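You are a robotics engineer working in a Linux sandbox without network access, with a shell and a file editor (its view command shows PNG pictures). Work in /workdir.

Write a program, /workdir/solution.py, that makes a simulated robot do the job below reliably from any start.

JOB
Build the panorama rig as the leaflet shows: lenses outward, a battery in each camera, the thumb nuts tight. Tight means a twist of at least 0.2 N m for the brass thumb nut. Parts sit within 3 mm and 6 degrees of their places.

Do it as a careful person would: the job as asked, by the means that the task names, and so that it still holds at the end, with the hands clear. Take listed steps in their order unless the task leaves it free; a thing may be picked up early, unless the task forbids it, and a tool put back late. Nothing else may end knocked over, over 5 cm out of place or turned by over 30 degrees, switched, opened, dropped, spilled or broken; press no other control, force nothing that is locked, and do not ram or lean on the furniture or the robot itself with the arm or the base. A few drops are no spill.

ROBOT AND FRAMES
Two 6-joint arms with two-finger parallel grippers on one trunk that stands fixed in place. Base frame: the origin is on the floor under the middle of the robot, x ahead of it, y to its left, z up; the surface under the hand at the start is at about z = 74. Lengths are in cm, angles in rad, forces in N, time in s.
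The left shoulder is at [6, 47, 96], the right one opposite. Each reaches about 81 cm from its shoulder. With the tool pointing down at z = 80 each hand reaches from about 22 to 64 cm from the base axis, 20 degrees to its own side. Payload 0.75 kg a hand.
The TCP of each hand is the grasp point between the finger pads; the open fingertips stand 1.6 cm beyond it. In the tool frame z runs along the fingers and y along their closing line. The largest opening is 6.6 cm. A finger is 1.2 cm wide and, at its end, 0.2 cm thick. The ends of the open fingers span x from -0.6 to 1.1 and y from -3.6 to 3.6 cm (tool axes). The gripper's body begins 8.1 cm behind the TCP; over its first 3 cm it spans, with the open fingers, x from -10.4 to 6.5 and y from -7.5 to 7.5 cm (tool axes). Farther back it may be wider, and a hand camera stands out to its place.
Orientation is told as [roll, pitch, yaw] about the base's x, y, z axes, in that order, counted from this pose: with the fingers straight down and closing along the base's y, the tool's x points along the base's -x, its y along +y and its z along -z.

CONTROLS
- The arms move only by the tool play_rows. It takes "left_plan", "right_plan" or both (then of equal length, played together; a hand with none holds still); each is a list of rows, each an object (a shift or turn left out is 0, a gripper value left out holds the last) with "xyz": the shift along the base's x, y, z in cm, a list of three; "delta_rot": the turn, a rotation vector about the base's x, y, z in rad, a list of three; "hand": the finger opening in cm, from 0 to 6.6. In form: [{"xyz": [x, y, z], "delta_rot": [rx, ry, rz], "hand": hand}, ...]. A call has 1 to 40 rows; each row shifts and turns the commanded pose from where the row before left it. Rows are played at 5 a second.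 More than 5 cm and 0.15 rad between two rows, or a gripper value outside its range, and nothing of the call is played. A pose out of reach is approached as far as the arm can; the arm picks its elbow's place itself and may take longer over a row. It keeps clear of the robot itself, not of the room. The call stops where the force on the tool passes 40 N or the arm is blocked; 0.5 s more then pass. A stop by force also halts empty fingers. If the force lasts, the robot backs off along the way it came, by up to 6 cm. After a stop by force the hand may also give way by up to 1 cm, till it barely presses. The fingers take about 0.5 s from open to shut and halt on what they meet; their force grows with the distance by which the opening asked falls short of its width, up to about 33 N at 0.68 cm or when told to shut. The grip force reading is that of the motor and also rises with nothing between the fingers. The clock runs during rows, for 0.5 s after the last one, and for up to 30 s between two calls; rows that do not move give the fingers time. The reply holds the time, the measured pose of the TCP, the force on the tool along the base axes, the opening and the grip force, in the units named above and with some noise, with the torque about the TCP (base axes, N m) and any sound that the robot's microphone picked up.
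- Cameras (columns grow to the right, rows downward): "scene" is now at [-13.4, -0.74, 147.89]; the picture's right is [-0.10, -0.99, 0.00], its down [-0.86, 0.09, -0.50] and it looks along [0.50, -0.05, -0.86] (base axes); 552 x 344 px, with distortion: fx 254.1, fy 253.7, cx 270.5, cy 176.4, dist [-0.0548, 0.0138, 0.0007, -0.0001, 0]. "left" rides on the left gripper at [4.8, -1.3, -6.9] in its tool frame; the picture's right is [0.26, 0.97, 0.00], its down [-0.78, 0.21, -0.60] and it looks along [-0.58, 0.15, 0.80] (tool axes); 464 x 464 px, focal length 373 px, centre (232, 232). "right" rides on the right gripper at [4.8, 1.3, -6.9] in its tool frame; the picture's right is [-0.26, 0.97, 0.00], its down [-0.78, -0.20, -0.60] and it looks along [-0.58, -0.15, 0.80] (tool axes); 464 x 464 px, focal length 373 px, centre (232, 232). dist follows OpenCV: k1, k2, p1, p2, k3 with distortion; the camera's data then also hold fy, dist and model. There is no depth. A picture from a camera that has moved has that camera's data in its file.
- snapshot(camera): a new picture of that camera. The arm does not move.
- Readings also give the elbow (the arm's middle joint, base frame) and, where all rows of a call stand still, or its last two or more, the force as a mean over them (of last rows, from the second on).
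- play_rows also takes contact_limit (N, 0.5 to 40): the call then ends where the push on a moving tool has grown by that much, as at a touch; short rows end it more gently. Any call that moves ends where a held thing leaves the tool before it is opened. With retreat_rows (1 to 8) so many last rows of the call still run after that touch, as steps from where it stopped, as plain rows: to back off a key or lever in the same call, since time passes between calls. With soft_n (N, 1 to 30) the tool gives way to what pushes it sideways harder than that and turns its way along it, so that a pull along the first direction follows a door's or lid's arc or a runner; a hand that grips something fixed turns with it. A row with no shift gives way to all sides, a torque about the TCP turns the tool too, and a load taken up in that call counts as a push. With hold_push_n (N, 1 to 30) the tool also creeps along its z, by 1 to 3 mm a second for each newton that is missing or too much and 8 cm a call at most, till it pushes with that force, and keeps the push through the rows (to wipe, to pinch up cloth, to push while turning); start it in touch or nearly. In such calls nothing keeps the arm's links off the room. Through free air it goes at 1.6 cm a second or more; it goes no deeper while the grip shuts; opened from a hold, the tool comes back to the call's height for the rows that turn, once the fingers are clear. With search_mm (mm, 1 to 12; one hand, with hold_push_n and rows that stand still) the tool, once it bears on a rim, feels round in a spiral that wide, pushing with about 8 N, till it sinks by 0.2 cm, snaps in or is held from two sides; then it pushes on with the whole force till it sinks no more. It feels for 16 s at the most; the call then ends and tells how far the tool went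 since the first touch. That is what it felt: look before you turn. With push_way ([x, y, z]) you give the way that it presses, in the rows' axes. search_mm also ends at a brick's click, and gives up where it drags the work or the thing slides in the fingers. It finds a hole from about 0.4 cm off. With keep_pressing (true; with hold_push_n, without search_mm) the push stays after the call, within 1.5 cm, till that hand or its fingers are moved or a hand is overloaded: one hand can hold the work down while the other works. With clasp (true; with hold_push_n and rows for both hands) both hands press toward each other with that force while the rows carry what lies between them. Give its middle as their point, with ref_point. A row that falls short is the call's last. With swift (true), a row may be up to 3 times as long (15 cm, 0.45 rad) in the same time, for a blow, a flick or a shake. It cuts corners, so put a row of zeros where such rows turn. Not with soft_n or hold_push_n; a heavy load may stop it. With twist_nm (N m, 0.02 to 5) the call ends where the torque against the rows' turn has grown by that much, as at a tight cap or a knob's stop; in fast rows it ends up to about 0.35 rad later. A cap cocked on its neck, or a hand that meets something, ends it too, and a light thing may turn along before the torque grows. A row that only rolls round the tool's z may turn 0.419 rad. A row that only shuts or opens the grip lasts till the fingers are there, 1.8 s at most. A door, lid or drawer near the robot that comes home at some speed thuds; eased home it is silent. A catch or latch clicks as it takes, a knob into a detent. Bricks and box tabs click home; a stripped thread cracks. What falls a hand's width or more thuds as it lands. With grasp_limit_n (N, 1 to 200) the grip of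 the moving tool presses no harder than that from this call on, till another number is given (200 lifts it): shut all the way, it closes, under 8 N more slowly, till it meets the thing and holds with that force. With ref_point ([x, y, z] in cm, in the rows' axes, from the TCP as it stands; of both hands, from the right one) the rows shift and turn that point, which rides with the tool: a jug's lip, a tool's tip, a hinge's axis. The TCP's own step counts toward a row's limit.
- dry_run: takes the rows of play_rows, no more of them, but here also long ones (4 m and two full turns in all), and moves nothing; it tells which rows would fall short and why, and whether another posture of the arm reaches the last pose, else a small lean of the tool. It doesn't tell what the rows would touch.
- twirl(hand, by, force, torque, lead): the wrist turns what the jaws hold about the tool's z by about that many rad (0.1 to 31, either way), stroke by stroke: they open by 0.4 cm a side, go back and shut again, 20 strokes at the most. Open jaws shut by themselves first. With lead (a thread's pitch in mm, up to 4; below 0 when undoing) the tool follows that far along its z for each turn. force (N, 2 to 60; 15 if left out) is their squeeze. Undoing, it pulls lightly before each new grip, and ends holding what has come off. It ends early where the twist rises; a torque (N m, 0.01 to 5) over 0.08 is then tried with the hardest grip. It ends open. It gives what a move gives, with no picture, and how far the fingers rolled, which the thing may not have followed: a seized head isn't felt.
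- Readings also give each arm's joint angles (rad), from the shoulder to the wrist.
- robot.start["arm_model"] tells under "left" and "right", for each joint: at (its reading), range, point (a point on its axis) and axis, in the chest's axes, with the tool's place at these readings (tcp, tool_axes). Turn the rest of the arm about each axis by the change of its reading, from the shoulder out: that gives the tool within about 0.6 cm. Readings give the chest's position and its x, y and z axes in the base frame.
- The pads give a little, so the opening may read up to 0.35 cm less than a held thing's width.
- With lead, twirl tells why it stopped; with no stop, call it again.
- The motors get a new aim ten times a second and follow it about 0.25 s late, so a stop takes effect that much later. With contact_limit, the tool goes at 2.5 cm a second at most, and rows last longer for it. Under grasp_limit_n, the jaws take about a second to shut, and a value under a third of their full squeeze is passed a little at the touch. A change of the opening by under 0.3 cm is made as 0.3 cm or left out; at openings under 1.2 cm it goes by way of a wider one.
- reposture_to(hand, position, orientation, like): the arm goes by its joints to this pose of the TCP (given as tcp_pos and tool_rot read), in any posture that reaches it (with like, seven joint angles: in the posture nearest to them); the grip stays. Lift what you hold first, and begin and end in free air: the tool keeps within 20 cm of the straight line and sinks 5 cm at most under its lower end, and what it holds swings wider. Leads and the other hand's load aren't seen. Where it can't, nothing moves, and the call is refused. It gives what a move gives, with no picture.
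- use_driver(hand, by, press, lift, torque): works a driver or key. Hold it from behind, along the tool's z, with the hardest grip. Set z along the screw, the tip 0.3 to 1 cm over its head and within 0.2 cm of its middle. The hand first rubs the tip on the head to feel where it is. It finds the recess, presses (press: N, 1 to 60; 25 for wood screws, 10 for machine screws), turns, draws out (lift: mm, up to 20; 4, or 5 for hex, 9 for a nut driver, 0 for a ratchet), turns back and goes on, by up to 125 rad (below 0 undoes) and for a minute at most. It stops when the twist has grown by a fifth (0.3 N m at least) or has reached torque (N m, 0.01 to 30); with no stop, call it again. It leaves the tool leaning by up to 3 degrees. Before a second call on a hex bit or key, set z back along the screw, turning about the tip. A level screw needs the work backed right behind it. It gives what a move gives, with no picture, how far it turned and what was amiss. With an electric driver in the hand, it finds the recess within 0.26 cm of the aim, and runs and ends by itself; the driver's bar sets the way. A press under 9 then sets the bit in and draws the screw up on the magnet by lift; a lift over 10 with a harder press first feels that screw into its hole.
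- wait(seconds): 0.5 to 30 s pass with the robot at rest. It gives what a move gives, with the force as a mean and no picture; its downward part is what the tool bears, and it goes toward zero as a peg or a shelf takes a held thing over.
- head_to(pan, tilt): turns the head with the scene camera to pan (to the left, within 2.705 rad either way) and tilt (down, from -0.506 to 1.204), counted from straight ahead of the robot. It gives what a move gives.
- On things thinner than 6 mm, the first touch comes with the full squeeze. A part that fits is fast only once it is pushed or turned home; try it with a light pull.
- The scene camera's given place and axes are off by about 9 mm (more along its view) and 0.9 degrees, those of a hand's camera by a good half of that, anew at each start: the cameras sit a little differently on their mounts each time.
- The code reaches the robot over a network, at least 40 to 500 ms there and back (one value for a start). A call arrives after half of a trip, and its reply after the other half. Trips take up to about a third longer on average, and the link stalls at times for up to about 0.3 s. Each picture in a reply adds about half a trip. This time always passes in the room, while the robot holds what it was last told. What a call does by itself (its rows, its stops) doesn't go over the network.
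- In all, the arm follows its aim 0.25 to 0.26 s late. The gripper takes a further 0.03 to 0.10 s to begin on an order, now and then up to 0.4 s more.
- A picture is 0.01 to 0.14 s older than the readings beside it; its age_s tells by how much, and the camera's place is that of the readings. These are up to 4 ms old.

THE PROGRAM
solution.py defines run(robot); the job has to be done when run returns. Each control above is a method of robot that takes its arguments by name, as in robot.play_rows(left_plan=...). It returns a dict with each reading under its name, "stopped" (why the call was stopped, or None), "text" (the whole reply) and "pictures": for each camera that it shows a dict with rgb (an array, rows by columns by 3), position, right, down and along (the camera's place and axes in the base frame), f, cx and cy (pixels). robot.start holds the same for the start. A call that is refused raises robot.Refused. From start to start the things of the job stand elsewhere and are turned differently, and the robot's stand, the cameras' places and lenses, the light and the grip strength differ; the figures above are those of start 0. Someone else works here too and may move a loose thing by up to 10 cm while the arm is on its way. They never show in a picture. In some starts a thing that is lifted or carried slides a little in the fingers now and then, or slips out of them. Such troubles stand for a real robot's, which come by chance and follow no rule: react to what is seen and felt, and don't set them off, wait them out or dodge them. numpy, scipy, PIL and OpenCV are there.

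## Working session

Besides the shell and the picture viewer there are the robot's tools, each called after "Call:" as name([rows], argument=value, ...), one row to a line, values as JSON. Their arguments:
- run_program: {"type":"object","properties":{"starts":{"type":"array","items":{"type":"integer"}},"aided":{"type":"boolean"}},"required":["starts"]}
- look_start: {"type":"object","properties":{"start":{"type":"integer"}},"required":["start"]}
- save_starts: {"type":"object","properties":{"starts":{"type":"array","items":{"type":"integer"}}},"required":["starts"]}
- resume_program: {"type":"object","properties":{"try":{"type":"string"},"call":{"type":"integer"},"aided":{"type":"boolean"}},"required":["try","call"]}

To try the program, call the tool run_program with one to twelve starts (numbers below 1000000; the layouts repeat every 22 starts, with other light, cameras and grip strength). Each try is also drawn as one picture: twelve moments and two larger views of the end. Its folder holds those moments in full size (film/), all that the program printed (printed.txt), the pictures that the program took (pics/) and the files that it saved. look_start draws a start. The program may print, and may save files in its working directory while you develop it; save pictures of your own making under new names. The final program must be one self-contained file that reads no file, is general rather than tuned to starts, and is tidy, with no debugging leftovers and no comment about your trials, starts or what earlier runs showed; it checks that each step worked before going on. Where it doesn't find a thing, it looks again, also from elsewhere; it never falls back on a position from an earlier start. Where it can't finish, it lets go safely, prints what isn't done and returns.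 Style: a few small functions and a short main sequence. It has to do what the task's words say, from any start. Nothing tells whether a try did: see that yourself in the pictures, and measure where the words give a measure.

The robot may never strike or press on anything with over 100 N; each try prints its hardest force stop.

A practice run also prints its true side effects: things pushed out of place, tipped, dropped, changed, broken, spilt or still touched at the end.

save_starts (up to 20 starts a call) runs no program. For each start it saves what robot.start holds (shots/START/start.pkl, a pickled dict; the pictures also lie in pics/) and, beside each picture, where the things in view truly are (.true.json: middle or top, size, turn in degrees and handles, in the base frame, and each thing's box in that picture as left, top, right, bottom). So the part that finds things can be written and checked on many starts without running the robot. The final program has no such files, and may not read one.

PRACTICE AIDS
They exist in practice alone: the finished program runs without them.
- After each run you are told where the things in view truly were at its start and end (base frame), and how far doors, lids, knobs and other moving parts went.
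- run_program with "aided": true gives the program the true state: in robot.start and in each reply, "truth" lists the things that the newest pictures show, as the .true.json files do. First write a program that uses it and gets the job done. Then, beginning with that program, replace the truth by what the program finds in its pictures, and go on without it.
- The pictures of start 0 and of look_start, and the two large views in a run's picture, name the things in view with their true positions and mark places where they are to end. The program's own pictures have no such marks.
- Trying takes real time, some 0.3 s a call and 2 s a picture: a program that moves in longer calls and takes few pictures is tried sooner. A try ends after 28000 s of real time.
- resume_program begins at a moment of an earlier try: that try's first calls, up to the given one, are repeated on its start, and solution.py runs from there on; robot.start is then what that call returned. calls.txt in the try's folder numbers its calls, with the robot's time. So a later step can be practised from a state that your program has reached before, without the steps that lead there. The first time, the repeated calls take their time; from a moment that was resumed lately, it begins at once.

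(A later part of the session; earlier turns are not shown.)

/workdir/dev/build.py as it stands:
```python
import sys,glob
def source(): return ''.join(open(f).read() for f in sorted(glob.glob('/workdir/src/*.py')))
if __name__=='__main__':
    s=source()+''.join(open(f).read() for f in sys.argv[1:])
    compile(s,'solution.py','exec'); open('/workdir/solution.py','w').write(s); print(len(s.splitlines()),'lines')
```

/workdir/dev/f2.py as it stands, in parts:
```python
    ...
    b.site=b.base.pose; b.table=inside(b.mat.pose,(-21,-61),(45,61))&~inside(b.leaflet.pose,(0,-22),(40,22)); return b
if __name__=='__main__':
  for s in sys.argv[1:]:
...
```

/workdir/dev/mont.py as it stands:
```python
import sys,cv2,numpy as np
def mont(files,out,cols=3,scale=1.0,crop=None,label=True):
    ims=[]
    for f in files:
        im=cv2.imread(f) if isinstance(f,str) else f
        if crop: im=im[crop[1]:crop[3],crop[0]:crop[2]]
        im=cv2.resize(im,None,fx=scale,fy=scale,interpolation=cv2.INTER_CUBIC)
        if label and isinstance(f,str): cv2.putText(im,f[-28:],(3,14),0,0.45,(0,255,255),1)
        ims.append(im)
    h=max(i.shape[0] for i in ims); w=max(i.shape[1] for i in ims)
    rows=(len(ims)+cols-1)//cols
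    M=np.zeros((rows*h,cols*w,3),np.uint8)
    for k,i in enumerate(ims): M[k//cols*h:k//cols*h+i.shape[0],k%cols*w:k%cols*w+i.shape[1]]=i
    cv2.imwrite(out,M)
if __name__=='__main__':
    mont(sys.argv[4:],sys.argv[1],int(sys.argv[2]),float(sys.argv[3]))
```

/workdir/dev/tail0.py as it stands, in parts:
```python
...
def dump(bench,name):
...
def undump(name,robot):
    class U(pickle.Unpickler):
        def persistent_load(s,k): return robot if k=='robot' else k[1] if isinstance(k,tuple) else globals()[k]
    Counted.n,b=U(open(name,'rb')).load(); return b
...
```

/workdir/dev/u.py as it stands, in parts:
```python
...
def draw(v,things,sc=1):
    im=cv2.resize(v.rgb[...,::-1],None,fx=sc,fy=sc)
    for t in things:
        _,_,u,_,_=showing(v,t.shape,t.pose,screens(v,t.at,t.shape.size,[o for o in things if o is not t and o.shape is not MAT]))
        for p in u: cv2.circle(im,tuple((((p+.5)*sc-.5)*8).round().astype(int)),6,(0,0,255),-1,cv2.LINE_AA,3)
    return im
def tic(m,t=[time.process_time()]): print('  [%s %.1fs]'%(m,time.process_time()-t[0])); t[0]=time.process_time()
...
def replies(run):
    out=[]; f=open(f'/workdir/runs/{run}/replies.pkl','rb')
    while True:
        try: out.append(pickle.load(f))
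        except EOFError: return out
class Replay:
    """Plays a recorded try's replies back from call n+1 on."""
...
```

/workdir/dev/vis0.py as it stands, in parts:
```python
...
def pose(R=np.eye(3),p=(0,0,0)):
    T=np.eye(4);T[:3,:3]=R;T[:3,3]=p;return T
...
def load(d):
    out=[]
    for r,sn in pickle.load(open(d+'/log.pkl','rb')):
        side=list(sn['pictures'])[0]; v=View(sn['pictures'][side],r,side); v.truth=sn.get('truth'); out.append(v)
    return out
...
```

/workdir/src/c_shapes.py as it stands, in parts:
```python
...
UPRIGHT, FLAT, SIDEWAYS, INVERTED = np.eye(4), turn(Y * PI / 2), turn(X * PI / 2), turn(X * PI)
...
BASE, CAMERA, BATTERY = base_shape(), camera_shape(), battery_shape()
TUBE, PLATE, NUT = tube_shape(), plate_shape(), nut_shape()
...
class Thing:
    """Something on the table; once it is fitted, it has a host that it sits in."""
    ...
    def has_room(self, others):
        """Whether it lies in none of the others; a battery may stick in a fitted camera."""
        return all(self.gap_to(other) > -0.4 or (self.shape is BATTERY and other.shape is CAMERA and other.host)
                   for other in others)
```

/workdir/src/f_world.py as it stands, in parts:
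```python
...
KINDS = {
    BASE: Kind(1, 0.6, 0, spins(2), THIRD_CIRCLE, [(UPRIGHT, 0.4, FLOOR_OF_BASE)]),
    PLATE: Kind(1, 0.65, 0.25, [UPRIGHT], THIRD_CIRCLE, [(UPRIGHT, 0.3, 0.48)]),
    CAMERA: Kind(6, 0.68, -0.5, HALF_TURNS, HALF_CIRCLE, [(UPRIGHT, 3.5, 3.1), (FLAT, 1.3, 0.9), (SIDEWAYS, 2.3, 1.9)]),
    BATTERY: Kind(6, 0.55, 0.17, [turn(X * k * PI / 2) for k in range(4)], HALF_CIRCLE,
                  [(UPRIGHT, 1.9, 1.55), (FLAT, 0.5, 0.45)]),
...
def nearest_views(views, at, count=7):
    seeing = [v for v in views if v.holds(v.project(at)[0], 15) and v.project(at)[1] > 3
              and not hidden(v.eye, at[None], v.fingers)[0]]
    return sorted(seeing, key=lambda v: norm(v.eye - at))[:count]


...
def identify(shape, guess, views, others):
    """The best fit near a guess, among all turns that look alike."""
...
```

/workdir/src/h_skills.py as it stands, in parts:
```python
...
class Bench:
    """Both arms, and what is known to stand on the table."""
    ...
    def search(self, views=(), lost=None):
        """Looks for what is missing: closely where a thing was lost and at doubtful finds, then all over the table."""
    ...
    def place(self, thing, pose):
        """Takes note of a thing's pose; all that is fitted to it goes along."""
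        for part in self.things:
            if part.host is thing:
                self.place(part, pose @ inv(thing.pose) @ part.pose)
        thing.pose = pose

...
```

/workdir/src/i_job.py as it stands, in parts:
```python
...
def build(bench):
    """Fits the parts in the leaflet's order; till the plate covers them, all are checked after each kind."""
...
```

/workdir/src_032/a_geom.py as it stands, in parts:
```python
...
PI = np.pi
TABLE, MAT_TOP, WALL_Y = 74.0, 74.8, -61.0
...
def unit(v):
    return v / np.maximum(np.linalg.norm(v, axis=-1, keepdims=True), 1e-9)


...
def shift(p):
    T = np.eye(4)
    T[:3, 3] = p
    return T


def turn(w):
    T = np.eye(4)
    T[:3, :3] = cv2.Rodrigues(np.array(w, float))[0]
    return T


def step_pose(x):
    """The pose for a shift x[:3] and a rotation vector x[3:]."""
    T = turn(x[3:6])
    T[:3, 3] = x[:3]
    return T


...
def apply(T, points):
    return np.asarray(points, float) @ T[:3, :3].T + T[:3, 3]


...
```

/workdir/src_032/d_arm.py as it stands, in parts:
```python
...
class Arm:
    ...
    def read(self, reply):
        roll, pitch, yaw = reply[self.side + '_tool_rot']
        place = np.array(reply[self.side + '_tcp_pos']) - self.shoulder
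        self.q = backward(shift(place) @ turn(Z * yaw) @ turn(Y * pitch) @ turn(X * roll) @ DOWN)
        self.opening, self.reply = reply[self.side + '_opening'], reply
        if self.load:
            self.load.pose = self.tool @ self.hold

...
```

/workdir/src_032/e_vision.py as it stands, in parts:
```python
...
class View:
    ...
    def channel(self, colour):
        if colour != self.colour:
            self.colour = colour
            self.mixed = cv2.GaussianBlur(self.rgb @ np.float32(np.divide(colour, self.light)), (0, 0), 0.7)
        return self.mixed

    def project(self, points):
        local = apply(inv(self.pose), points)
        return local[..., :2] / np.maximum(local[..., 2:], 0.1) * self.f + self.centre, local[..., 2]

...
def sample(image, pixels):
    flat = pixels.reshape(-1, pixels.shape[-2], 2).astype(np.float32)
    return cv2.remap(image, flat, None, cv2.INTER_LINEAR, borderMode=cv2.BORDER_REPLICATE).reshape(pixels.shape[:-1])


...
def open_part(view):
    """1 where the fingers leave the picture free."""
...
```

View /tmp/m.jpg

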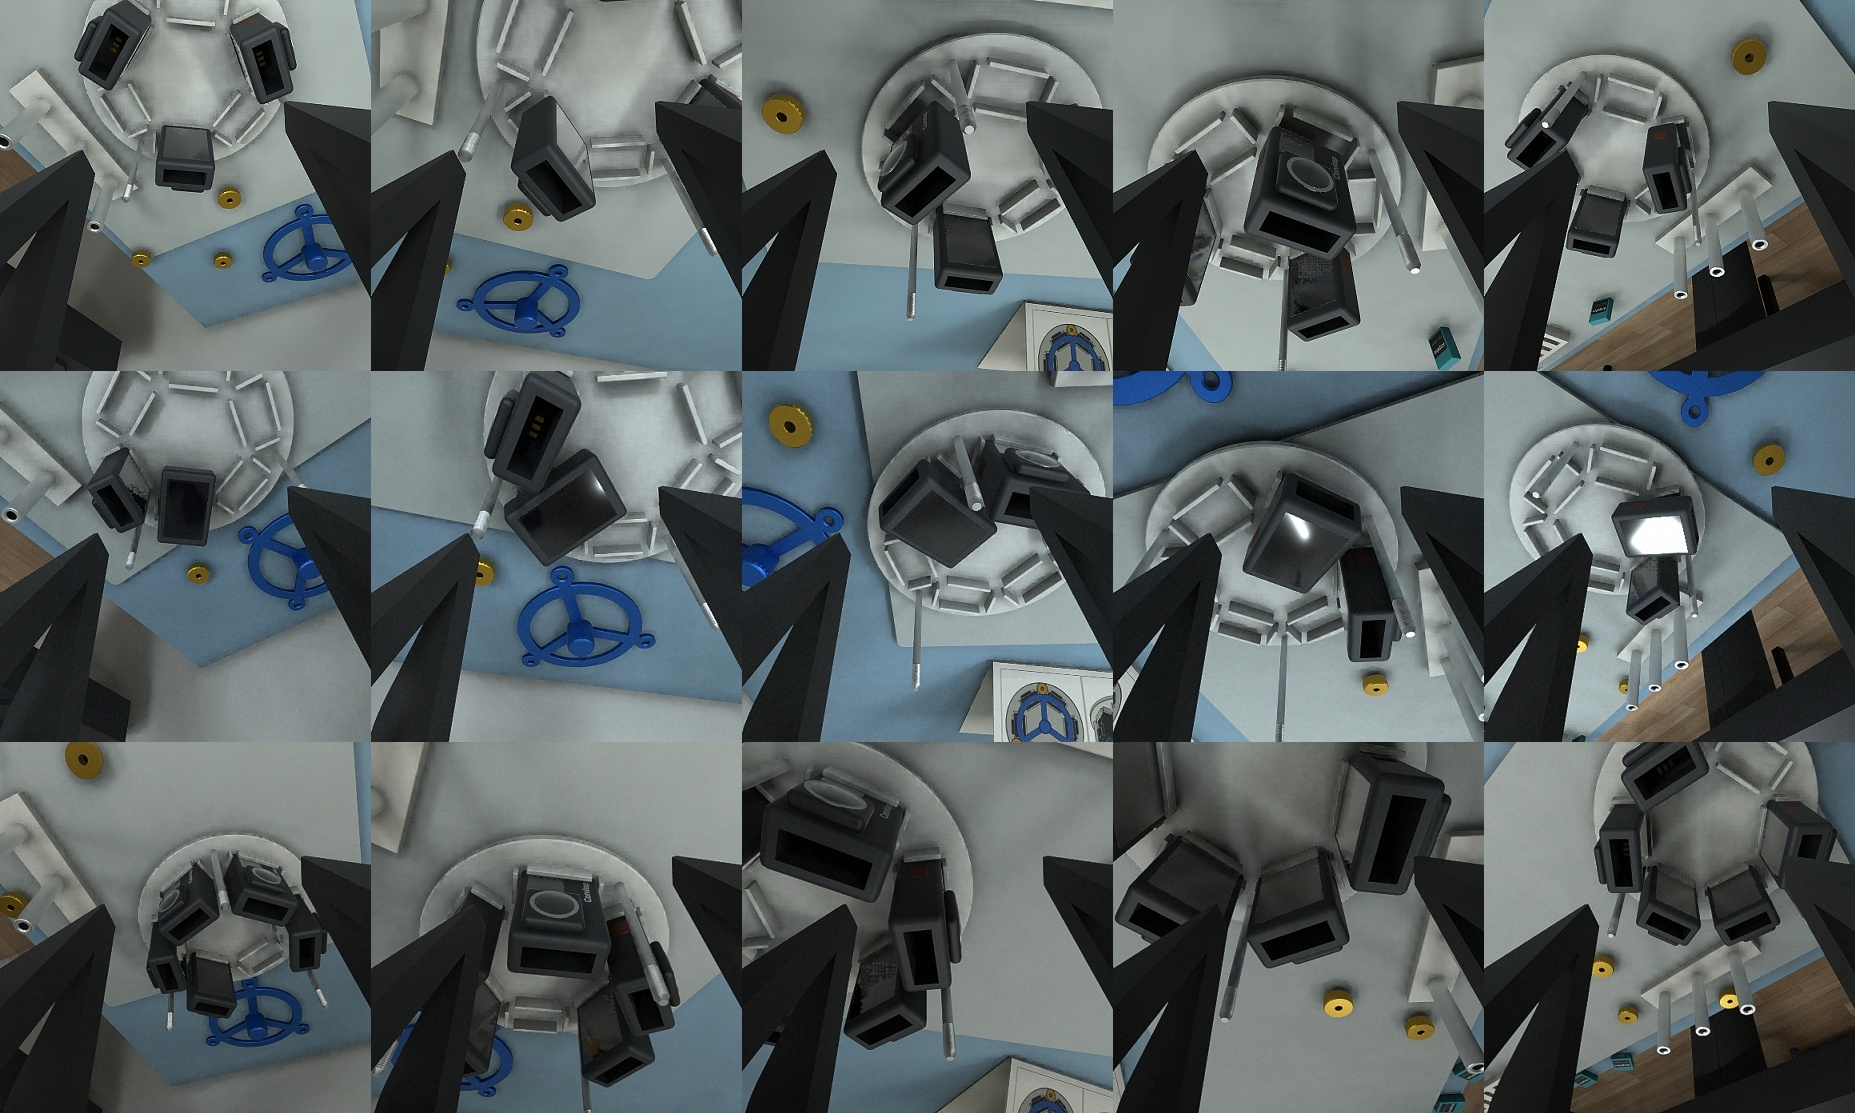

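```bash
cd /workdir; ls runs/032_start{27,38,35,40}/s*.pkl | tr '\n' ' ' | fold -w 200 | head -12; cat > dev/t2.py <<'E'
# collects (bench, views, lost) at the first search after a loss
exec(open('/workdir/dev/u.py').read())
class Got(Exception): pass
def collect(run,state,skip=0):
    b=undump(f'runs/{run}/s{state}.pkl',Replay(run,state)); b.right.robot=b.left.robot
    got=[]; old=Bench.find
    def find(self,views,inspected,lost):
        if lost is not None and len(got)>=skip:
            self.views,self.lost=list(views),lost; raise Got
        got.append(1); return old(self,views,inspected,lost)
    Bench.find=find
    try: build(b)
    except Got: pass
    finally: Bench.find=old
    return b
log=lambda *a:None; show=lambda *a:None; mark_state=lambda b:None
for run,state in (('032_start27',234),('032_start38',231),('032_start35',396),('032_start40',214)):
    b=collect(run,state); 
    for a in b.arms: a.robot=None
    dump(b,f'/workdir/dev/lost_{run[9:]}.pkl'); print(run,len(b.views),b.lost.at)
E
python3 dev/t2.py
```

```text
runs/032_start27/s1021.pkl runs/032_start27/s1036.pkl runs/032_start27/s1052.pkl runs/032_start27/s1067.pkl runs/032_start27/s1083.pkl runs/032_start27/s1092.pkl runs/032_start27/s1108.pkl runs/032_st
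art27/s1124.pkl runs/032_start27/s1134.pkl runs/032_start27/s1156.pkl runs/032_start27/s118.pkl runs/032_start27/s1183.pkl runs/032_start27/s1203.pkl runs/032_start27/s1214.pkl runs/032_start27/s1233.
pkl runs/032_start27/s1251.pkl runs/032_start27/s1270.pkl runs/032_start27/s1287.pkl runs/032_start27/s1291.pkl runs/032_start27/s135.pkl runs/032_start27/s1456.pkl runs/032_start27/s159.pkl runs/032_
start27/s1616.pkl runs/032_start27/s183.pkl runs/032_start27/s199.pkl runs/032_start27/s217.pkl runs/032_start27/s234.pkl runs/032_start27/s368.pkl runs/032_start27/s385.pkl runs/032_start27/s489.pkl 
runs/032_start27/s504.pkl runs/032_start27/s514.pkl runs/032_start27/s533.pkl runs/032_start27/s552.pkl runs/032_start27/s582.pkl runs/032_start27/s690.pkl runs/032_start27/s718.pkl runs/032_start27/s
789.pkl runs/032_start27/s805.pkl runs/032_start27/s824.pkl runs/032_start27/s845.pkl runs/032_start27/s847.pkl runs/032_start27/s862.pkl runs/032_start27/s89.pkl runs/032_start27/s893.pkl runs/032_st
art27/s916.pkl runs/032_start27/s926.pkl runs/032_start27/s944.pkl runs/032_start27/s962.pkl runs/032_start27/s980.pkl runs/032_start27/s996.pkl runs/032_start35/s1016.pkl runs/032_start35/s1032.pkl r
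uns/032_start35/s1048.pkl runs/032_start35/s1064.pkl runs/032_start35/s1085.pkl runs/032_start35/s1100.pkl runs/032_start35/s1117.pkl runs/032_start35/s1137.pkl runs/032_start35/s1147.pkl runs/032_sta
rt35/s1164.pkl runs/032_start35/s1185.pkl runs/032_start35/s1202.pkl runs/032_start35/s1212.pkl runs/032_start35/s1230.pkl runs/032_start35/s1247.pkl runs/032_start35/s1265.pkl runs/032_start35/s1284.
pkl runs/032_start35/s1288.pkl runs/032_start35/s1433.pkl runs/032_start35/s1600.pkl runs/032_start35/s198.pkl runs/032_start35/s241.pkl runs/032_start35/s256.pkl runs/032_start35/s275.pkl runs/032_st
art35/s291.pkl runs/032_start35/s313.pkl runs/032_start35/s328.pkl runs/032_start35/s348.pkl runs/032_start35/s365.pkl runs/032_start35/s381.pkl runs/032_start35/s396.pkl runs/032_start35/s516.pkl run
s/032_start35/s530.pkl runs/032_start35/s647.pkl runs/032_start35/s662.pkl runs/032_start35/s755.pkl runs/032_start35/s771.pkl runs/032_start35/s789.pkl runs/032_start35/s819.pkl runs/032_start35/s837
032_start27 5 [ 46.99 -32.52  86.48]
032_start38 5 [ 47.48 -37.65  90.37]
032_start35 5 [ 48.86 -25.63  82.98]
032_start40 5 [ 54.76 -26.65  79.14]
```

```bash
cd /workdir; cat > dev/t3.py <<'E'
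exec(open('/workdir/dev/u.py').read())
from scipy.spatial.transform import Rotation
def evidence(view, shape, others):
    """1 where the picture has a shape's colour, -1 where it hasn't, and 0 where something known may account for that."""
    image = np.where(view.channel(shape.colour) > KINDS[shape].brightness, 1, -1) * open_part(view)
    for thing in others:
        pixels, depths = view.project(apply(thing.pose, thing.shape.corners))
        if thing.shape in (shape, CAMERA, TUBE) and depths.min() > 1:
            covered = np.zeros(image.shape, np.uint8)
            for box in pixels:
                cv2.fillConvexPoly(covered, cv2.convexHull(np.int32(box)), 1)
            image[(cv2.dilate(covered, np.ones((7, 7))) > 0) & ((image < 0) | (thing.shape is shape))] = 0
    return cv2.copyMakeBorder(cv2.blur(np.float32(image), (5, 5))[1:-1, 1:-1], 1, 1, 1, 1, cv2.BORDER_CONSTANT)


def tumbled(shape, views, others, place):
    """Poses for a thing that lies anyhow near a place, also on top of others: those that best fill its colour's patches."""
    def filled(points):
        return sum(sample(image, view.project(points)[0]) for view, image in zip(views, images)).mean(-1)

    views, dice = nearest_views(views, place, 10), np.random.default_rng(0)
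    images, hull = [evidence(view, shape, others) for view in views], dice.permutation(shape.points)[:60]
    spots = np.r_[place[:2], TABLE] + np.mgrid[-12:12:0.7, -12:12:0.7, 0.5:13:0.7].reshape(3, -1).T
    at = spots[filled(spots[:, None] + hull[:20] / 2).argmax()]
    poses = np.array([[shift(at) @ turn(unit(dice.normal(size=3)) * PI * dice.random() ** 0.4) for _ in range(40)]])
    for spread in np.geomspace(0.5, 0.04, 9):
        steps = np.array([UPRIGHT] + [step_pose(x) for x in dice.normal(size=(80, 6)) * spread * np.repeat([shape.size / 2, 1], 3)])
        trials = poses.reshape(-1, 1, 4, 4) @ steps
        scores = filled(np.swapaxes(trials[..., :3, :3] @ hull.T + trials[..., :3, 3:], -1, -2))
        poses = trials[range(len(trials)), scores.argmax(1)]
    order=np.argsort(-scores.max(1))
    print(at,scores.max(1)[order]/len(views))
    return poses[order[:5]]
if __name__=='__main__':
  ims=[]
  for s in (27,38,35,40):
    b=undump(f'dev/lost_{s}.pkl',None); tic('')
    P=tumbled(CAMERA,b.views,b.things,b.lost.at*[1,1,0]+Z*76); tic('tumbled')
    F=[identify(CAMERA,p,b.views,b.things) for p in P]; tic('ident')
    for p,f in zip(P,F): print(p[:3,3],p[2,:3],'->',f.pose[:3,3],f.pose[2,:3],round(f.support,2),f.count,Thing(CAMERA,f.pose).has_room(b.things))
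    f=max(F,key=lambda f:f.support)
    ims+=[draw(v,[Thing(CAMERA,f.pose)]+b.things) for v in b.views]
  mont(ims,'/tmp/m.jpg',5,0.8)
E
python3 dev/t3.py
```

```text
  [ 0.0s]
[ 45.49 -31.92  80.1 ] [0.63 0.63 0.62 0.61 0.6  0.6  0.6  0.6  0.59 0.59 0.59 0.59 0.59 0.59 0.59 0.59 0.59 0.59 0.58 0.58 0.58 0.57 0.57 0.56 0.56 0.56 0.56 0.56 0.55 0.55 0.55 0.55 0.54 0.54 0.53 0.53 0.52 0.51 0.5
 0.49]
  [tumbled 0.5s]
  [ident 1.2s]
[ 46.74 -32.64  79.76] [-0.12  0.05  0.99] -> [ 47.13 -32.26  80.1 ] [-0.04 -0.01  1.  ] 0.27 531 True
[ 46.69 -32.64  79.06] [-0.04  0.05  1.  ] -> [ 46.56 -32.56  78.11] [0. 0. 1.] 0.24 452 True
[ 46.68 -32.8   79.65] [-0.06  0.08  0.99] -> [ 47.04 -32.42  80.25] [ 0. -0.  1.] 0.81 546 True
[ 47.01 -32.44  79.88] [-0.03  0.27  0.96] -> [ 46.78 -32.12  79.96] [-0.04  0.22  0.98] 0.25 519 True
[ 47.1  -32.51  79.84] [-0.01  0.33  0.94] -> [ 46.81 -32.21  79.95] [-0.02  0.21  0.98] 0.25 530 True
  [ 0.1s]
[ 48.78 -37.05  74.5 ] [0.67 0.67 0.67 0.66 0.66 0.66 0.66 0.66 0.65 0.65 0.65 0.64 0.64 0.63 0.63 0.63 0.62 0.62 0.61 0.6  0.6  0.6  0.6  0.59 0.57 0.57 0.56 0.55 0.55 0.55 0.54 0.54 0.54 0.53 0.52 0.52 0.5  0.49 0.48
 0.47]
  [tumbled 0.4s]
  [ident 0.8s]
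[ 48.18 -37.21  76.19] [-0.15  0.29  0.94] -> [ 48.92 -36.17  76.46] [-0.41  0.27  0.87] 0.28 357 False
[ 48.21 -37.26  76.14] [-0.14  0.28  0.95] -> [ 48.98 -36.18  76.42] [-0.39  0.25  0.89] 0.28 360 False
[ 48.26 -37.3   76.15] [-0.18  0.28  0.94] -> [ 48.99 -36.15  76.41] [-0.41  0.28  0.87] 0.29 353 False
[ 48.23 -37.33  76.5 ] [-0.02  0.28  0.96] -> [ 49.16 -37.12  76.29] [0.11 0.13 0.99] 0.24 466 False
[ 48.05 -37.54  76.57] [-0.05  0.08  1.  ] -> [ 47.69 -37.61  77.  ] [-0.28  0.03  0.96] 0.24 382 False
  [ 0.1s]
[ 50.16 -25.73  78.  ] [0.69 0.69 0.68 0.68 0.68 0.68 0.67 0.66 0.66 0.66 0.66 0.65 0.65 0.65 0.65 0.65 0.64 0.64 0.64 0.63 0.63 0.63 0.63 0.63 0.63 0.63 0.63 0.63 0.62 0.62 0.61 0.61 0.61 0.61 0.61 0.6  0.6  0.59 0.59
 0.58]
  [tumbled 0.4s]
  [ident 1.2s]
[ 49.18 -26.55  78.57] [-0.16 -0.19  0.97] -> [ 49.39 -26.11  78.2 ] [-0. -0.  1.] 0.24 461 True
[ 49.2  -26.45  78.51] [-0.12 -0.15  0.98] -> [ 49.07 -25.85  79.16] [-0.    0.01  1.  ] 0.77 500 True
[ 48.96 -25.88  78.35] [0.06 0.11 0.99] -> [ 49.47 -26.11  78.11] [-0.01  0.01  1.  ] 0.26 432 True
[ 48.99 -25.88  78.38] [0.02 0.13 0.99] -> [ 49.11 -25.74  78.9 ] [-0.03  0.02  1.  ] 0.3 486 True
[ 48.95 -25.89  78.48] [0.04 0.06 1.  ] -> [ 49.07 -25.85  79.16] [-0.    0.01  1.  ] 0.77 500 True
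  [ 0.1s]
[ 53.26 -28.15  81.5 ] [0.61 0.61 0.61 0.61 0.6  0.59 0.59 0.58 0.58 0.57 0.57 0.57 0.57 0.56 0.56 0.56 0.56 0.56 0.56 0.55 0.55 0.55 0.55 0.55 0.55 0.55 0.54 0.54 0.54 0.54 0.54 0.54 0.54 0.53 0.51 0.5  0.5  0.48 0.44
 0.43]
  [tumbled 0.5s]
  [ident 1.5s]
[ 53.44 -27.67  79.27] [ 0.05 -0.01  1.  ] -> [ 53.97 -27.62  79.47] [0.21 0.1  0.97] 0.71 536 True
[ 53.34 -27.58  78.97] [ 0.05 -0.02  1.  ] -> [ 53.97 -27.62  79.47] [0.21 0.1  0.97] 0.71 536 True
[ 53.84 -27.55  78.32] [-0.13  0.04  0.99] -> [ 54.52 -27.41  78.19] [-0.14  0.04  0.99] 0.26 400 False
[ 53.29 -27.61  79.05] [-0.04 -0.06  1.  ] -> [ 53.97 -27.62  79.47] [0.21 0.1  0.97] 0.71 536 True
[ 53.69 -27.44  79.13] [-0.1   0.16  0.98] -> [ 53.97 -27.62  79.47] [0.21 0.1  0.97] 0.71 536 True
```

```bash
cd /workdir; cat > dev/t3.py <<'E'
exec(open('/workdir/dev/u.py').read())
def patches(view, shape, others):
    """A small picture: 1 for a shape's colour, -1 for any other, 0 where fingers or known things may account for that."""
    image = np.where(view.channel(shape.colour) > KINDS[shape].brightness, 1, -1) * open_part(view)
    for thing in others:
        pixels, depths = view.project(apply(thing.pose, thing.shape.corners))
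        if thing.shape in (shape, CAMERA, TUBE) and depths.min() > 1:
            for box in pixels:
                image[(blot(image, box) > 0) & ((image < 0) | (thing.shape is shape))] = 0
    return cv2.resize(np.float32(image), None, fx=1 / 4, fy=1 / 4, interpolation=cv2.INTER_AREA)


def blot(image, pixels):
    return cv2.fillConvexPoly(np.zeros_like(image), cv2.convexHull(np.int32(pixels * 8)), 1, shift=3)


def tumbled(shape, views, others, place):
    """Poses for a thing that lies anyhow near a place, also on top of others: those that best cover its colour's patches."""
    def cover(poses):
        corners = (poses[:, :3, :3] @ shape.corners.reshape(-1, 3).T + poses[:, :3, 3:]).transpose(0, 2, 1)
        sums = [[np.vdot(image, blot(image, pixels / 4)) for pixels in view.project(corners)[0]] for view, image in zip(views, images)]
        return np.sum(sums, 0) - 1e5 * (corners[..., 2].min(1) < TABLE - 1)

    views, dice = nearest_views(views, place), np.random.default_rng(0)
    images = [patches(view, shape, others) for view in views]
    spots = np.r_[place[:2], TABLE] + np.mgrid[-12:12:0.7, -12:12:0.7, 1:13:0.7].reshape(3, -1).T
    balls = spots[:, None] + dice.normal(size=(20, 3)) * shape.size / 4
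    at = spots[sum(sample(np.pad(image,1), view.project(balls)[0] / 4+1).mean(1) for view, image in zip(views, images)).argmax()]
    poses = [shift(at) @ turn(unit(dice.normal(size=3)) * PI * dice.random() ** 0.4) for _ in range(NP)]
    for spread in np.geomspace(0.6, 0.06, 10):
        steps = np.array([UPRIGHT] + [step_pose(x) for x in dice.normal(size=(30, 6)) * spread * np.repeat([shape.size / 2, 1], 3)])
        poses = [pose @ steps[cover(pose @ steps).argmax()] for pose in poses]
    sc=cover(np.array(poses)); order=np.argsort(-sc)
    print(at,sc[order].round())
    return np.array(poses)[order]
NP=24
if __name__=='__main__':
  ims=[]
  for s in (27,38,35,40):
    b=undump(f'dev/lost_{s}.pkl',None); tic('')
    P=tumbled(CAMERA,b.views,b.things,b.lost.at*[1,1,0]+Z*76); tic('tumbled')
    F=[identify(CAMERA,p,b.views,b.things) for p in P]; tic('ident')
    print(np.array([f.support for f in F]))
    f=max(F,key=lambda f:f.support)
    print(f.pose[:3,3],f.pose[2,:3],round(f.support,2),f.count,Thing(CAMERA,f.pose).has_room(b.things))
    ims+=[draw(v,[Thing(CAMERA,f.pose)]+b.things) for v in b.views]
    if s==38: ims+=[cv2.cvtColor(np.uint8(cv2.resize(patches(v,CAMERA,b.things),(464,464))*127+128),cv2.COLOR_GRAY2BGR) for v in b.views]
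  mont(ims,'/tmp/m.jpg',5,0.75)
E
python3 dev/t3.py
```

```text
  [ 0.0s]
[ 46.19 -32.62  80.6 ] [1894. 1885. 1882. 1857. 1850. 1847. 1841. 1838. 1835. 1835. 1834. 1833. 1833. 1827. 1824. 1816. 1800. 1797. 1791. 1754. 1458. 1362. 1335. 1287.]
  [tumbled 0.6s]
  [ident 7.9s]
[0.81 0.81 0.81 0.81 0.81 0.81 0.81 0.47 0.81 0.81 0.81 0.42 0.81 0.81 0.81 0.81 0.81 0.25 0.42 0.23 0.26 0.26 0.22 0.23]
[ 47.04 -32.42  80.25] [ 0. -0.  1.] 0.81 546 True
  [ 0.1s]
[ 48.08 -38.45  75.  ] [1621. 1620. 1614. 1612. 1604. 1597. 1571. 1548. 1543. 1536. 1517. 1505. 1505. 1485. 1440. 1423. 1420. 1376. 1372. 1364. 1348. 1308. 1287. 1200.]
  [tumbled 0.6s]
  [ident 7.7s]
[0.87 0.87 0.87 0.87 0.87 0.87 0.87 0.87 0.87 0.87 0.26 0.87 0.45 0.43 0.39 0.23 0.27 0.51 0.51 0.19 0.25 0.28 0.87 0.29]
[ 48.03 -37.09  78.33] [-0.98  0.    0.21] 0.87 303 True
  [ 0.1s]
[ 49.46 -25.73  79.2 ] [2109. 2105. 2089. 2046. 2013. 1992. 1973. 1971. 1962. 1956. 1956. 1953. 1948. 1939. 1923. 1908. 1907. 1854. 1828. 1803. 1801. 1796. 1795. 1786.]
  [tumbled 0.6s]
  [ident 5.4s]
[0.77 0.77 0.77 0.77 0.77 0.77 0.24 0.33 0.26 0.3  0.21 0.27 0.28 0.26 0.26 0.29 0.29 0.2  0.4  0.19 0.18 0.2  0.15 0.23]
[ 49.07 -25.85  79.16] [-0.    0.01  1.  ] 0.77 500 True
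  [ 0.1s]
[ 53.96 -28.15  80.6 ] [1948. 1934. 1933. 1928. 1905. 1898. 1849. 1847. 1847. 1841. 1840. 1832. 1831. 1826. 1822. 1822. 1817. 1489. 1470. 1459. 1452. 1446. 1375. 1343.]
  [tumbled 0.6s]
  [ident 6.1s]
[0.71 0.71 0.71 0.71 0.71 0.71 0.71 0.71 0.71 0.71 0.71 0.71 0.71 0.71 0.71 0.71 0.71 0.21 0.26 0.26 0.27 0.28 0.29 0.27]
[ 53.97 -27.62  79.47] [0.21 0.1  0.97] 0.71 536 True
```

View /tmp/m.jpg

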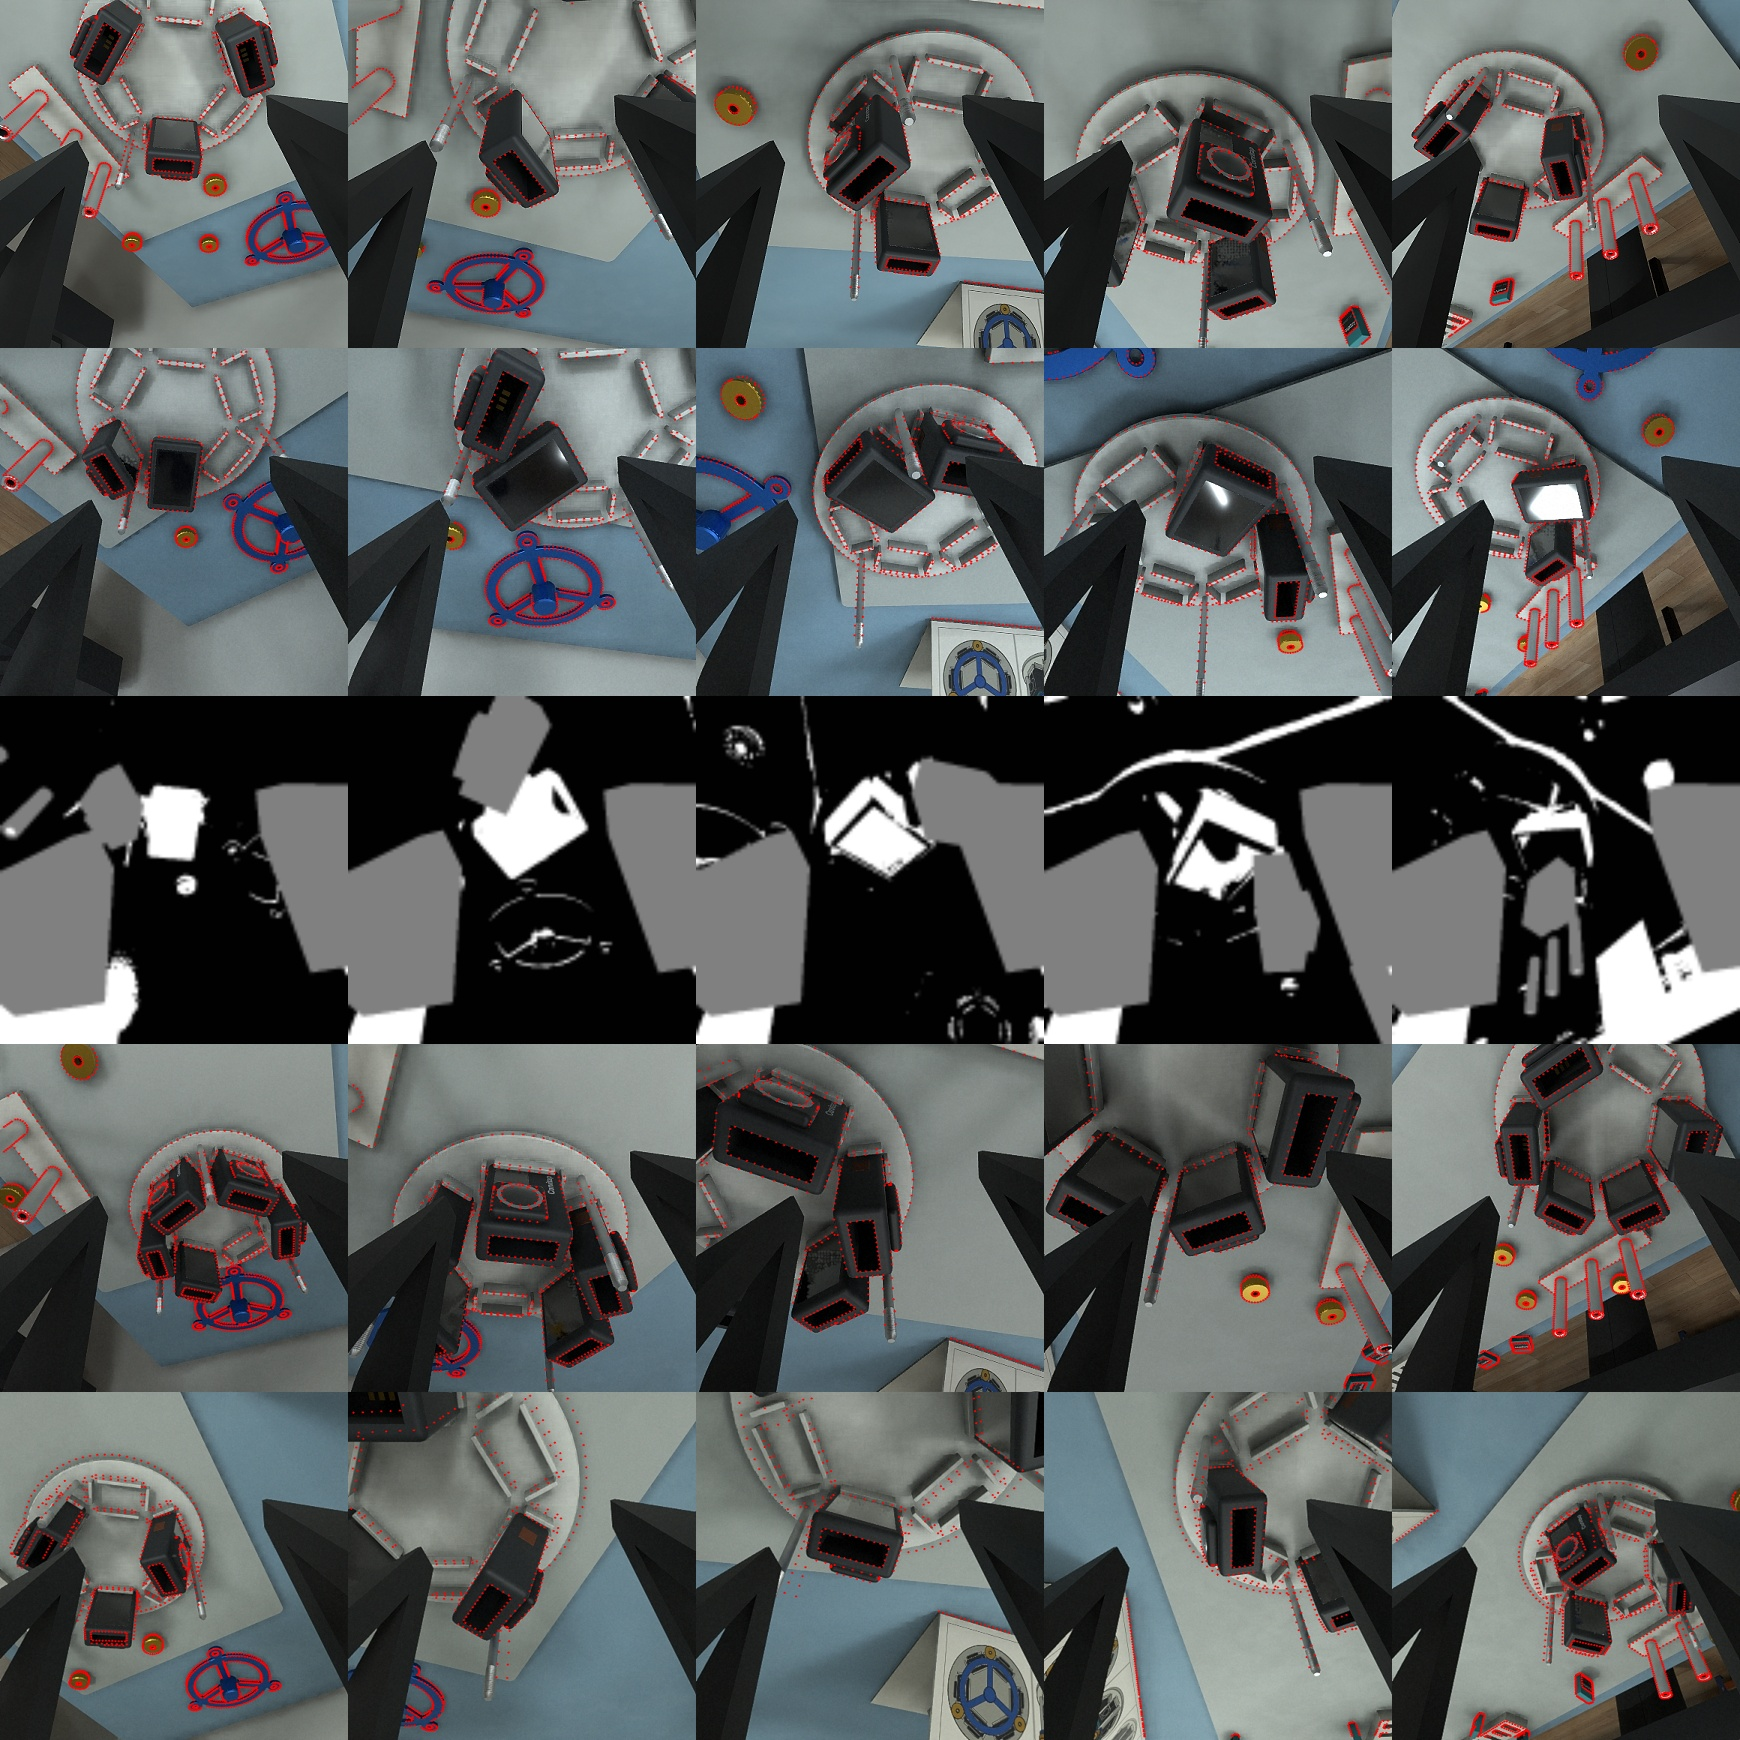

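```bash
cd /workdir; python3 - <<'E'
import glob,re,collections,numpy as np
H=collections.defaultdict(list); S=collections.defaultdict(list); first=collections.defaultdict(lambda:[0,0])
for f in sorted(glob.glob('runs/032_*/log.txt')):
    L=open(f).read().splitlines(); sh=None
    for i,l in enumerate(L):
        m=re.search(r'hold (\w+) ',l)
        if m: sh=m[1]
        m=re.search(r'refit (\w+) ([\d.]+) (\d+)',l)
        if m and i and 'hold' in L[i-1]: H[sh].append((float(m[2]),int(m[3]),f[10:17],l.split(']')[0]))
        m=re.search(r'seated (\w+) ([\d.]+) (\d+)',l)
        if m: S[m[1],int(m[3])>130].append(float(m[2]))
        if 'search mm' in l:
            nxt=[x for x in L[i+1:i+5] if 'seated' in x or 'hold' in x or 'STOP' in x or 'LOST' in x][:1]
            print(f[10:17],sh,l[:110],'|',nxt[0][5:45] if nxt else '')
        if 'ready mm' in l: first[sh][0]+=1
        if 'seated' in l and 'down mm' in L[i-1] or 'seated' in l and 'peck' in L[i-1]: first[sh][1]+=1
for k,v in H.items(): print(k,len(v),np.percentile([x[0] for x in v],[0,5,25,50]),sorted(v)[:5])
for k,v in S.items(): print(k,len(v),np.round(sorted(v)[:8],2),np.median(v))
print(dict(first))
E
```

```text
tart25/ camera [233]     search mm [ -2.99  -2.26 -10.27] rot [-0.07 -1.64  0.15] F [2.6, 0.7, 2.4] and): it sank and bears a |    seated camera 0.35 75 [-0.09  0.1  -0
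tart26/ camera [198]     search mm [  0.36  -0.36 -10.48] rot [ 0.47 -1.13  0.11] F [-0.4, 0.2, 0.9] and): it sank and bears  |    seated camera 0.87 78 [ 0.03 -0.01  0
tart27/ camera [578]     search mm [ 1.75 -0.25 -9.61] rot [ 0.23 -2.04  0.08] F [-2.4, 0.0, 2.3] and): it sank and bears aga |    seated camera 0.80 80 [0.07 0.04 0.1 
tart29/ camera [220]     search mm [ -0.27   0.5  -10.59] rot [0.2  0.25 0.06] F [3.2, 1.1, 2.2] and): it sank and bears agai |    seated camera 0.82 75 [-0.02  0.04 -0
tart33/ nut [680]     search mm [ 0.37 -0.35 -9.25] rot [ 0.8  -0.04 -0.02] F [-1.6, 0.0, 2.5] and): it sank and bears aga |    seated nut 0.85 43 [ 0.    0.02 -0.08
tart34/ camera [262]     search mm [  2.39  -1.2  -10.17] rot [ 0.97 -2.97  0.15] F [-0.8, -0.5, 2.0] and): it sank and bears |    seated camera 0.80 79 [ 0.06 -0.04  0
tart38/ nut [1098]     search mm [-0.57 -0.44 -9.82] rot [ 0.23 -0.1  -0.07] F [-1.5, 0.4, 0.3] and): it sank and bears ag | ]   seated nut 0.79 44 [-0.1  -0.03 -0.1
tart40/ camera [167]     search mm [  1.48   1.17 -10.18] rot [ 1.2  -0.6  -0.19] F [-3.3, -2.8, -0.6] and): it sank and bear |    seated camera 0.83 82 [0.04 0.08 0.04
tart40/ camera [237]     search mm [ 0.92  2.21 -9.82] rot [ 1.17 -2.41  3.21] F [18.1, 11.0, 6.0]  |    seated camera 0.15 57 [ 0.03 -0.01  0
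camera 100 [0.44   0.609  0.7475 0.83  ] [(0.44, 75, 'tart40/', '[382'), (0.52, 25, 'tart37/', '[319'), (0.53, 19, 'tart34/', '[396'), (0.58, 82, 'tart40/', '[517'), (0.59, 32, 'tart33/', '[321')]
battery 73 [0.64 0.65 0.7  0.73] [(0.64, 27, 'tart29/', '[430'), (0.64, 55, 'tart25/', '[482'), (0.64, 64, 'tart35/', '[922'), (0.65, 50, 'tart34/', '[426'), (0.65, 58, 'tart40/', '[1238')]
tube 38 [0.52  0.567 0.605 0.665] [(0.52, 116, 'tart39/', '[734'), (0.55, 90, 'tart37/', '[545'), (0.57, 94, 'tart37/', '[577'), (0.57, 107, 'tart39/', '[770'), (0.58, 98, 'tart36/', '[582')]
plate 12 [0.43   0.4355 0.49   0.52  ] [(0.43, 63, 'tart37/', '[609'), (0.44, 32, 'tart29/', '[635'), (0.49, 43, 'tart40/', '[1325'), (0.49, 70, 'tart25/', '[688'), (0.51, 37, 'tart36/', '[614')]
nut 41 [0.41 0.43 0.53 0.6 ] [(0.41, 34, 'tart25/', '[703'), (0.42, 17, 'tart26/', '[673'), (0.43, 45, 'tart37/', '[659'), (0.46, 47, 'tart40/', '[1373'), (0.5, 5, 'tart36/', '[666')]
('camera', False) 74 [0.15 0.31 0.35 0.71 0.73 0.73 0.74 0.74] 0.81
('camera', True) 219 [0.21 0.28 0.56 0.56 0.56 0.56 0.57 0.57] 0.73
('battery', False) 216 [0.78 0.79 0.79 0.79 0.79 0.79 0.79 0.79] 0.91
('tube', False) 36 [0.55 0.63 0.65 0.67 0.69 0.69 0.69 0.69] 0.76
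('tube', True) 37 [0.62 0.64 0.69 0.69 0.71 0.72 0.73 0.73] 0.82
('plate', True) 12 [0.65 0.68 0.72 0.74 0.74 0.75 0.76 0.77] 0.755
('nut', False) 36 [0.71 0.71 0.71 0.72 0.73 0.73 0.73 0.73] 0.77
{'camera': [97, 74], 'battery': [72, 72], 'tube': [38, 36], 'plate': [12, 12], 'nut': [41, 36]}
```

```bash
cd /workdir; grep -n -B7 -A4 "seated camera 0.3[15]\|seated camera 0.28" runs/032_*/log.txt | cut -c10-190; python3 - <<'E'
import pickle
f=open('/workdir/runs/032_start40/replies.pkl','rb'); R=[]
for i in range(245): R.append(pickle.load(f))
for i in (236,237,238,239): 
    r=R[i][2]; print(i+1,R[i][0],r['right_tcp_pos'],r['right_tool_rot'],r['right_opening'],r['right_ft_force'])
print(R[236][2]['text'][:700])
E
```

```text
start25/log.txt-88-[227]   hold camera 0.74 81 [-0.05 -0.01  0.4 ] [ 0.34 -2.06  0.03] 3.03
start25/log.txt-89-[227]   refit base 0.87 87 [0.01 0.01 0.02] [0.   0.   0.09]
start25/log.txt-90-[231]     ready mm [ 0.66 -0.5   5.28] rot [ 0.11 -0.31 -0.02] F [5.1, 1.3, -5.1] 
start25/log.txt-91-[232]     peck mm [2.44 1.97 0.26] rot [ 0.42 -0.79  0.06] F [-0.1, -1.9, 16.0] 
start25/log.txt-92-[233] STOP right stopped in row 3 (right hand): it sank and bears again, or is held from two sides; the commanded pose is now the measured one [] [2.6, 0.7, 2.4] 
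start25/log.txt-93-[233]     search mm [ -2.99  -2.26 -10.27] rot [-0.07 -1.64  0.15] F [2.6, 0.7, 2.4] and): it sank and bears again, or is held from two sides; the commanded pose 
start25/log.txt-94-[234]     down mm [ -2.99  -2.26 -10.27] rot [-0.07 -1.64  0.15] F [4.1, 0.8, 4.4] 
start25/log.txt:95:[237]   seated camera 0.35 75 [-0.09  0.1  -0.09] [-0.51 -0.23 -0.24]
start25/log.txt-96-[249]   seated camera 0.78 485 [-0.38 -0.08  0.01] [-0.04  0.35 -0.2 ]
start25/log.txt-97-[249] === STATE 249 565.9
start25/log.txt-98-[249] route camera [6.22 7.29 6.22]
start25/log.txt-99-[249] leg camera [43.86 38.16 78.08] left -> [36.75 -0.25 78.1 ] None

start38/log.txt-119-[366]   hold camera 0.70 89 [ 0.1  -0.02 -0.08] [ 0.62  2.08 -0.12] 3.02
start38/log.txt-120-[366]   refit base 0.70 58 [-0.01 -0.   -0.  ] [-0.   -0.    0.13]
start38/log.txt-121-[368] ADRIFT right [-1.41  8.02  5.48 -0.97  2.16 -0.48]
start38/log.txt-122-[369] STOP right stopped in row 3 (right hand): the force on the tool passed its limit at 52 N (the readings are from after the stop); the commanded pose is now 
start38/log.txt-123-[369]     ready mm [-2.45  0.2  -4.84] rot [-0.46  1.    0.27] F [-0.2, -0.5, -0.6] and): the force on the tool passed its limit at 52 N (the readings are from a
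start38/log.txt-124-[370]     peck mm [ 1.39  2.07 -6.19] rot [ 0.06 -0.37  0.33] F [1.9, 1.5, 14.6] 
start38/log.txt-125-[371]     down mm [ 4.03  2.59 -6.32] rot [ 0.25 -1.01  0.22] F [-3.0, 0.9, 21.9] 
start38/log.txt:126:[374]   seated camera 0.31 88 [ 0.03 -0.03 -0.2 ] [ 0.01 -1.02  0.78]
start38/log.txt:127:[386]   seated camera 0.28 470 [ 0.09  0.04 -0.03] [ 1.44 -0.71  1.07]
start38/log.txt-128-[386]   refit camera 0.31 88 [ 0.03 -0.03 -0.2 ] [ 0.01 -1.02  0.78]
start38/log.txt-129-[386] LOST camera [ 47.07 -37.87  79.19]
start38/log.txt-130-[386] search {'camera': 2} [array([ 47.07, -37.87,  79.19])]
start38/log.txt-131-[397]     camera [ 48.36 -36.62  77.36] 0.51 227 88
237 play_rows [55.07, -26.75, 81.18] [0.007, 0.047, -1.634] 3.04 [18.1, 11.0, 6.0]
238 play_rows [55.07, -26.77, 81.17] [0.007, 0.047, -1.634] 3.04 [15.0, 8.4, 9.4]
239 play_rows [54.51, -27.73, 80.3] [-0.019, 0.035, -1.634] 4.07 [2.7, 2.6, 3.6]
240 play_rows [53.44, -29.47, 85.52] [-0.077, 0.005, -1.64] 4.04 [-0.9, 1.2, -4.5]
time: 636.5
left_tcp_pos: [30.32, 37.9, 100.27]
left_tool_rot: [-0.019, -0.049, 0.051]
left_ft_force: [1.6, -0.6, 0.4]
left_mean force: [1.01, -0.84, -0.18]
left_torque: [-0.01, 0.02, 0.02]
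left_opening: 5.53
left_grip_force: 0.0
left_joint angles: [0.36, -0.342, 0.0, 2.115, 0.0, 1.316, 0.408]
left_elbow: [1.9, 48.62, 126.3]
right_tcp_pos: [55.07, -26.75, 81.18]
right_tool_rot: [0.007, 0.047, -1.634]
right_ft_force: [18.1, 11.0, 6.0]
right_mean force: [1.41, -0.06, 8.08]
right_torque: [-0.16, -0.04, -0.33]
right_opening: 3.04
right_grip_force: 28.5
right_joint angles: [0.377, 0.771, 0.0, 1.22, 0.045, 1.124, 1.99]
right_elbow: [29.39, -37.8, 113.39]
right joints allow a turn about the tool's 
```

```bash
cd /workdir; python3 - <<'E'
import pickle
f=open('/workdir/runs/032_start40/replies.pkl','rb'); R=[]
for i in range(245): R.append(pickle.load(f))
print(R[236][2]['text'][690:1900]); print(R[235][2]['time'])
print(R[166][2]['text'][690:1900]); print(R[165][2]['time'],R[166][2]['time'])
E
```

```text
he tool's z of: [1.047, -4.887]
the right tool went since the first touch: [-0.2, 0.05, 0.03]
chest position: [-0.0, 0.03, 96.0]
chest axes: [[1.0, 0.0, 0.0], [0.0, 1.0, -0.0002], [0.0, 0.0002, 1.0]]
head pan, tilt: [0.061, 0.913]
618.9
tool's z of: [2.793, -3.142]
the right tool went since the first touch: [0.04, 0.0, -0.82]
chest position: [-0.0, 0.01, 96.0]
chest axes: [[1.0, 0.0, 0.0], [0.0, 1.0, 0.0], [0.0, 0.0, 1.0]]
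head pan, tilt: [0.061, 0.913]
stopped in row 3 (right hand): it sank and bears again, or is held from two sides; the commanded pose is now the measured one
468.4 471.3
```

```bash
cd /workdir; ls -t dev/*.py | head -40 | tr '\n' ' '; echo; for f in $(ls -t dev/tail*.py | head -4); do [ $f != dev/tail0.py ] && { echo "## $f"; cat $f; }; done; ls runs | tail -30 | tr '\n' ' '; df -h /workdir | tail -1; du -sh runs
```

```text
dev/t3.py dev/t2.py dev/t1.py dev/u.py dev/tail0.py dev/f2.py dev/p1.py dev/d11.py dev/d10.py dev/d9.py dev/r2.py dev/r1.py dev/x13.py dev/d8.py dev/d7.py dev/d6.py dev/d5.py dev/d4.py dev/d2.py dev/ed.py dev/d3.py dev/d1.py dev/h3.py dev/h2.py dev/h1.py dev/x12.py dev/x11.py dev/x10.py dev/x9.py dev/x8.py dev/f1.py dev/p4.py dev/p3.py dev/p2.py dev/q.py dev/q2.py dev/x7.py dev/x6.py dev/x5.py dev/t7.py 
029_start3 029_start4 029_start5 029_start7 030_start0 030_start1 030_start10 030_start11 030_start12 030_start13 030_start16 030_start19 030_start2 030_start6 030_start8 030_start9 031_start0 031_start1 032_start25 032_start26 032_start27 032_start29 032_start33 032_start34 032_start35 032_start36 032_start37 032_start38 032_start39 032_start40 /dev/vda        252G  5.6G   76G   7% /
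4.0G	runs
```

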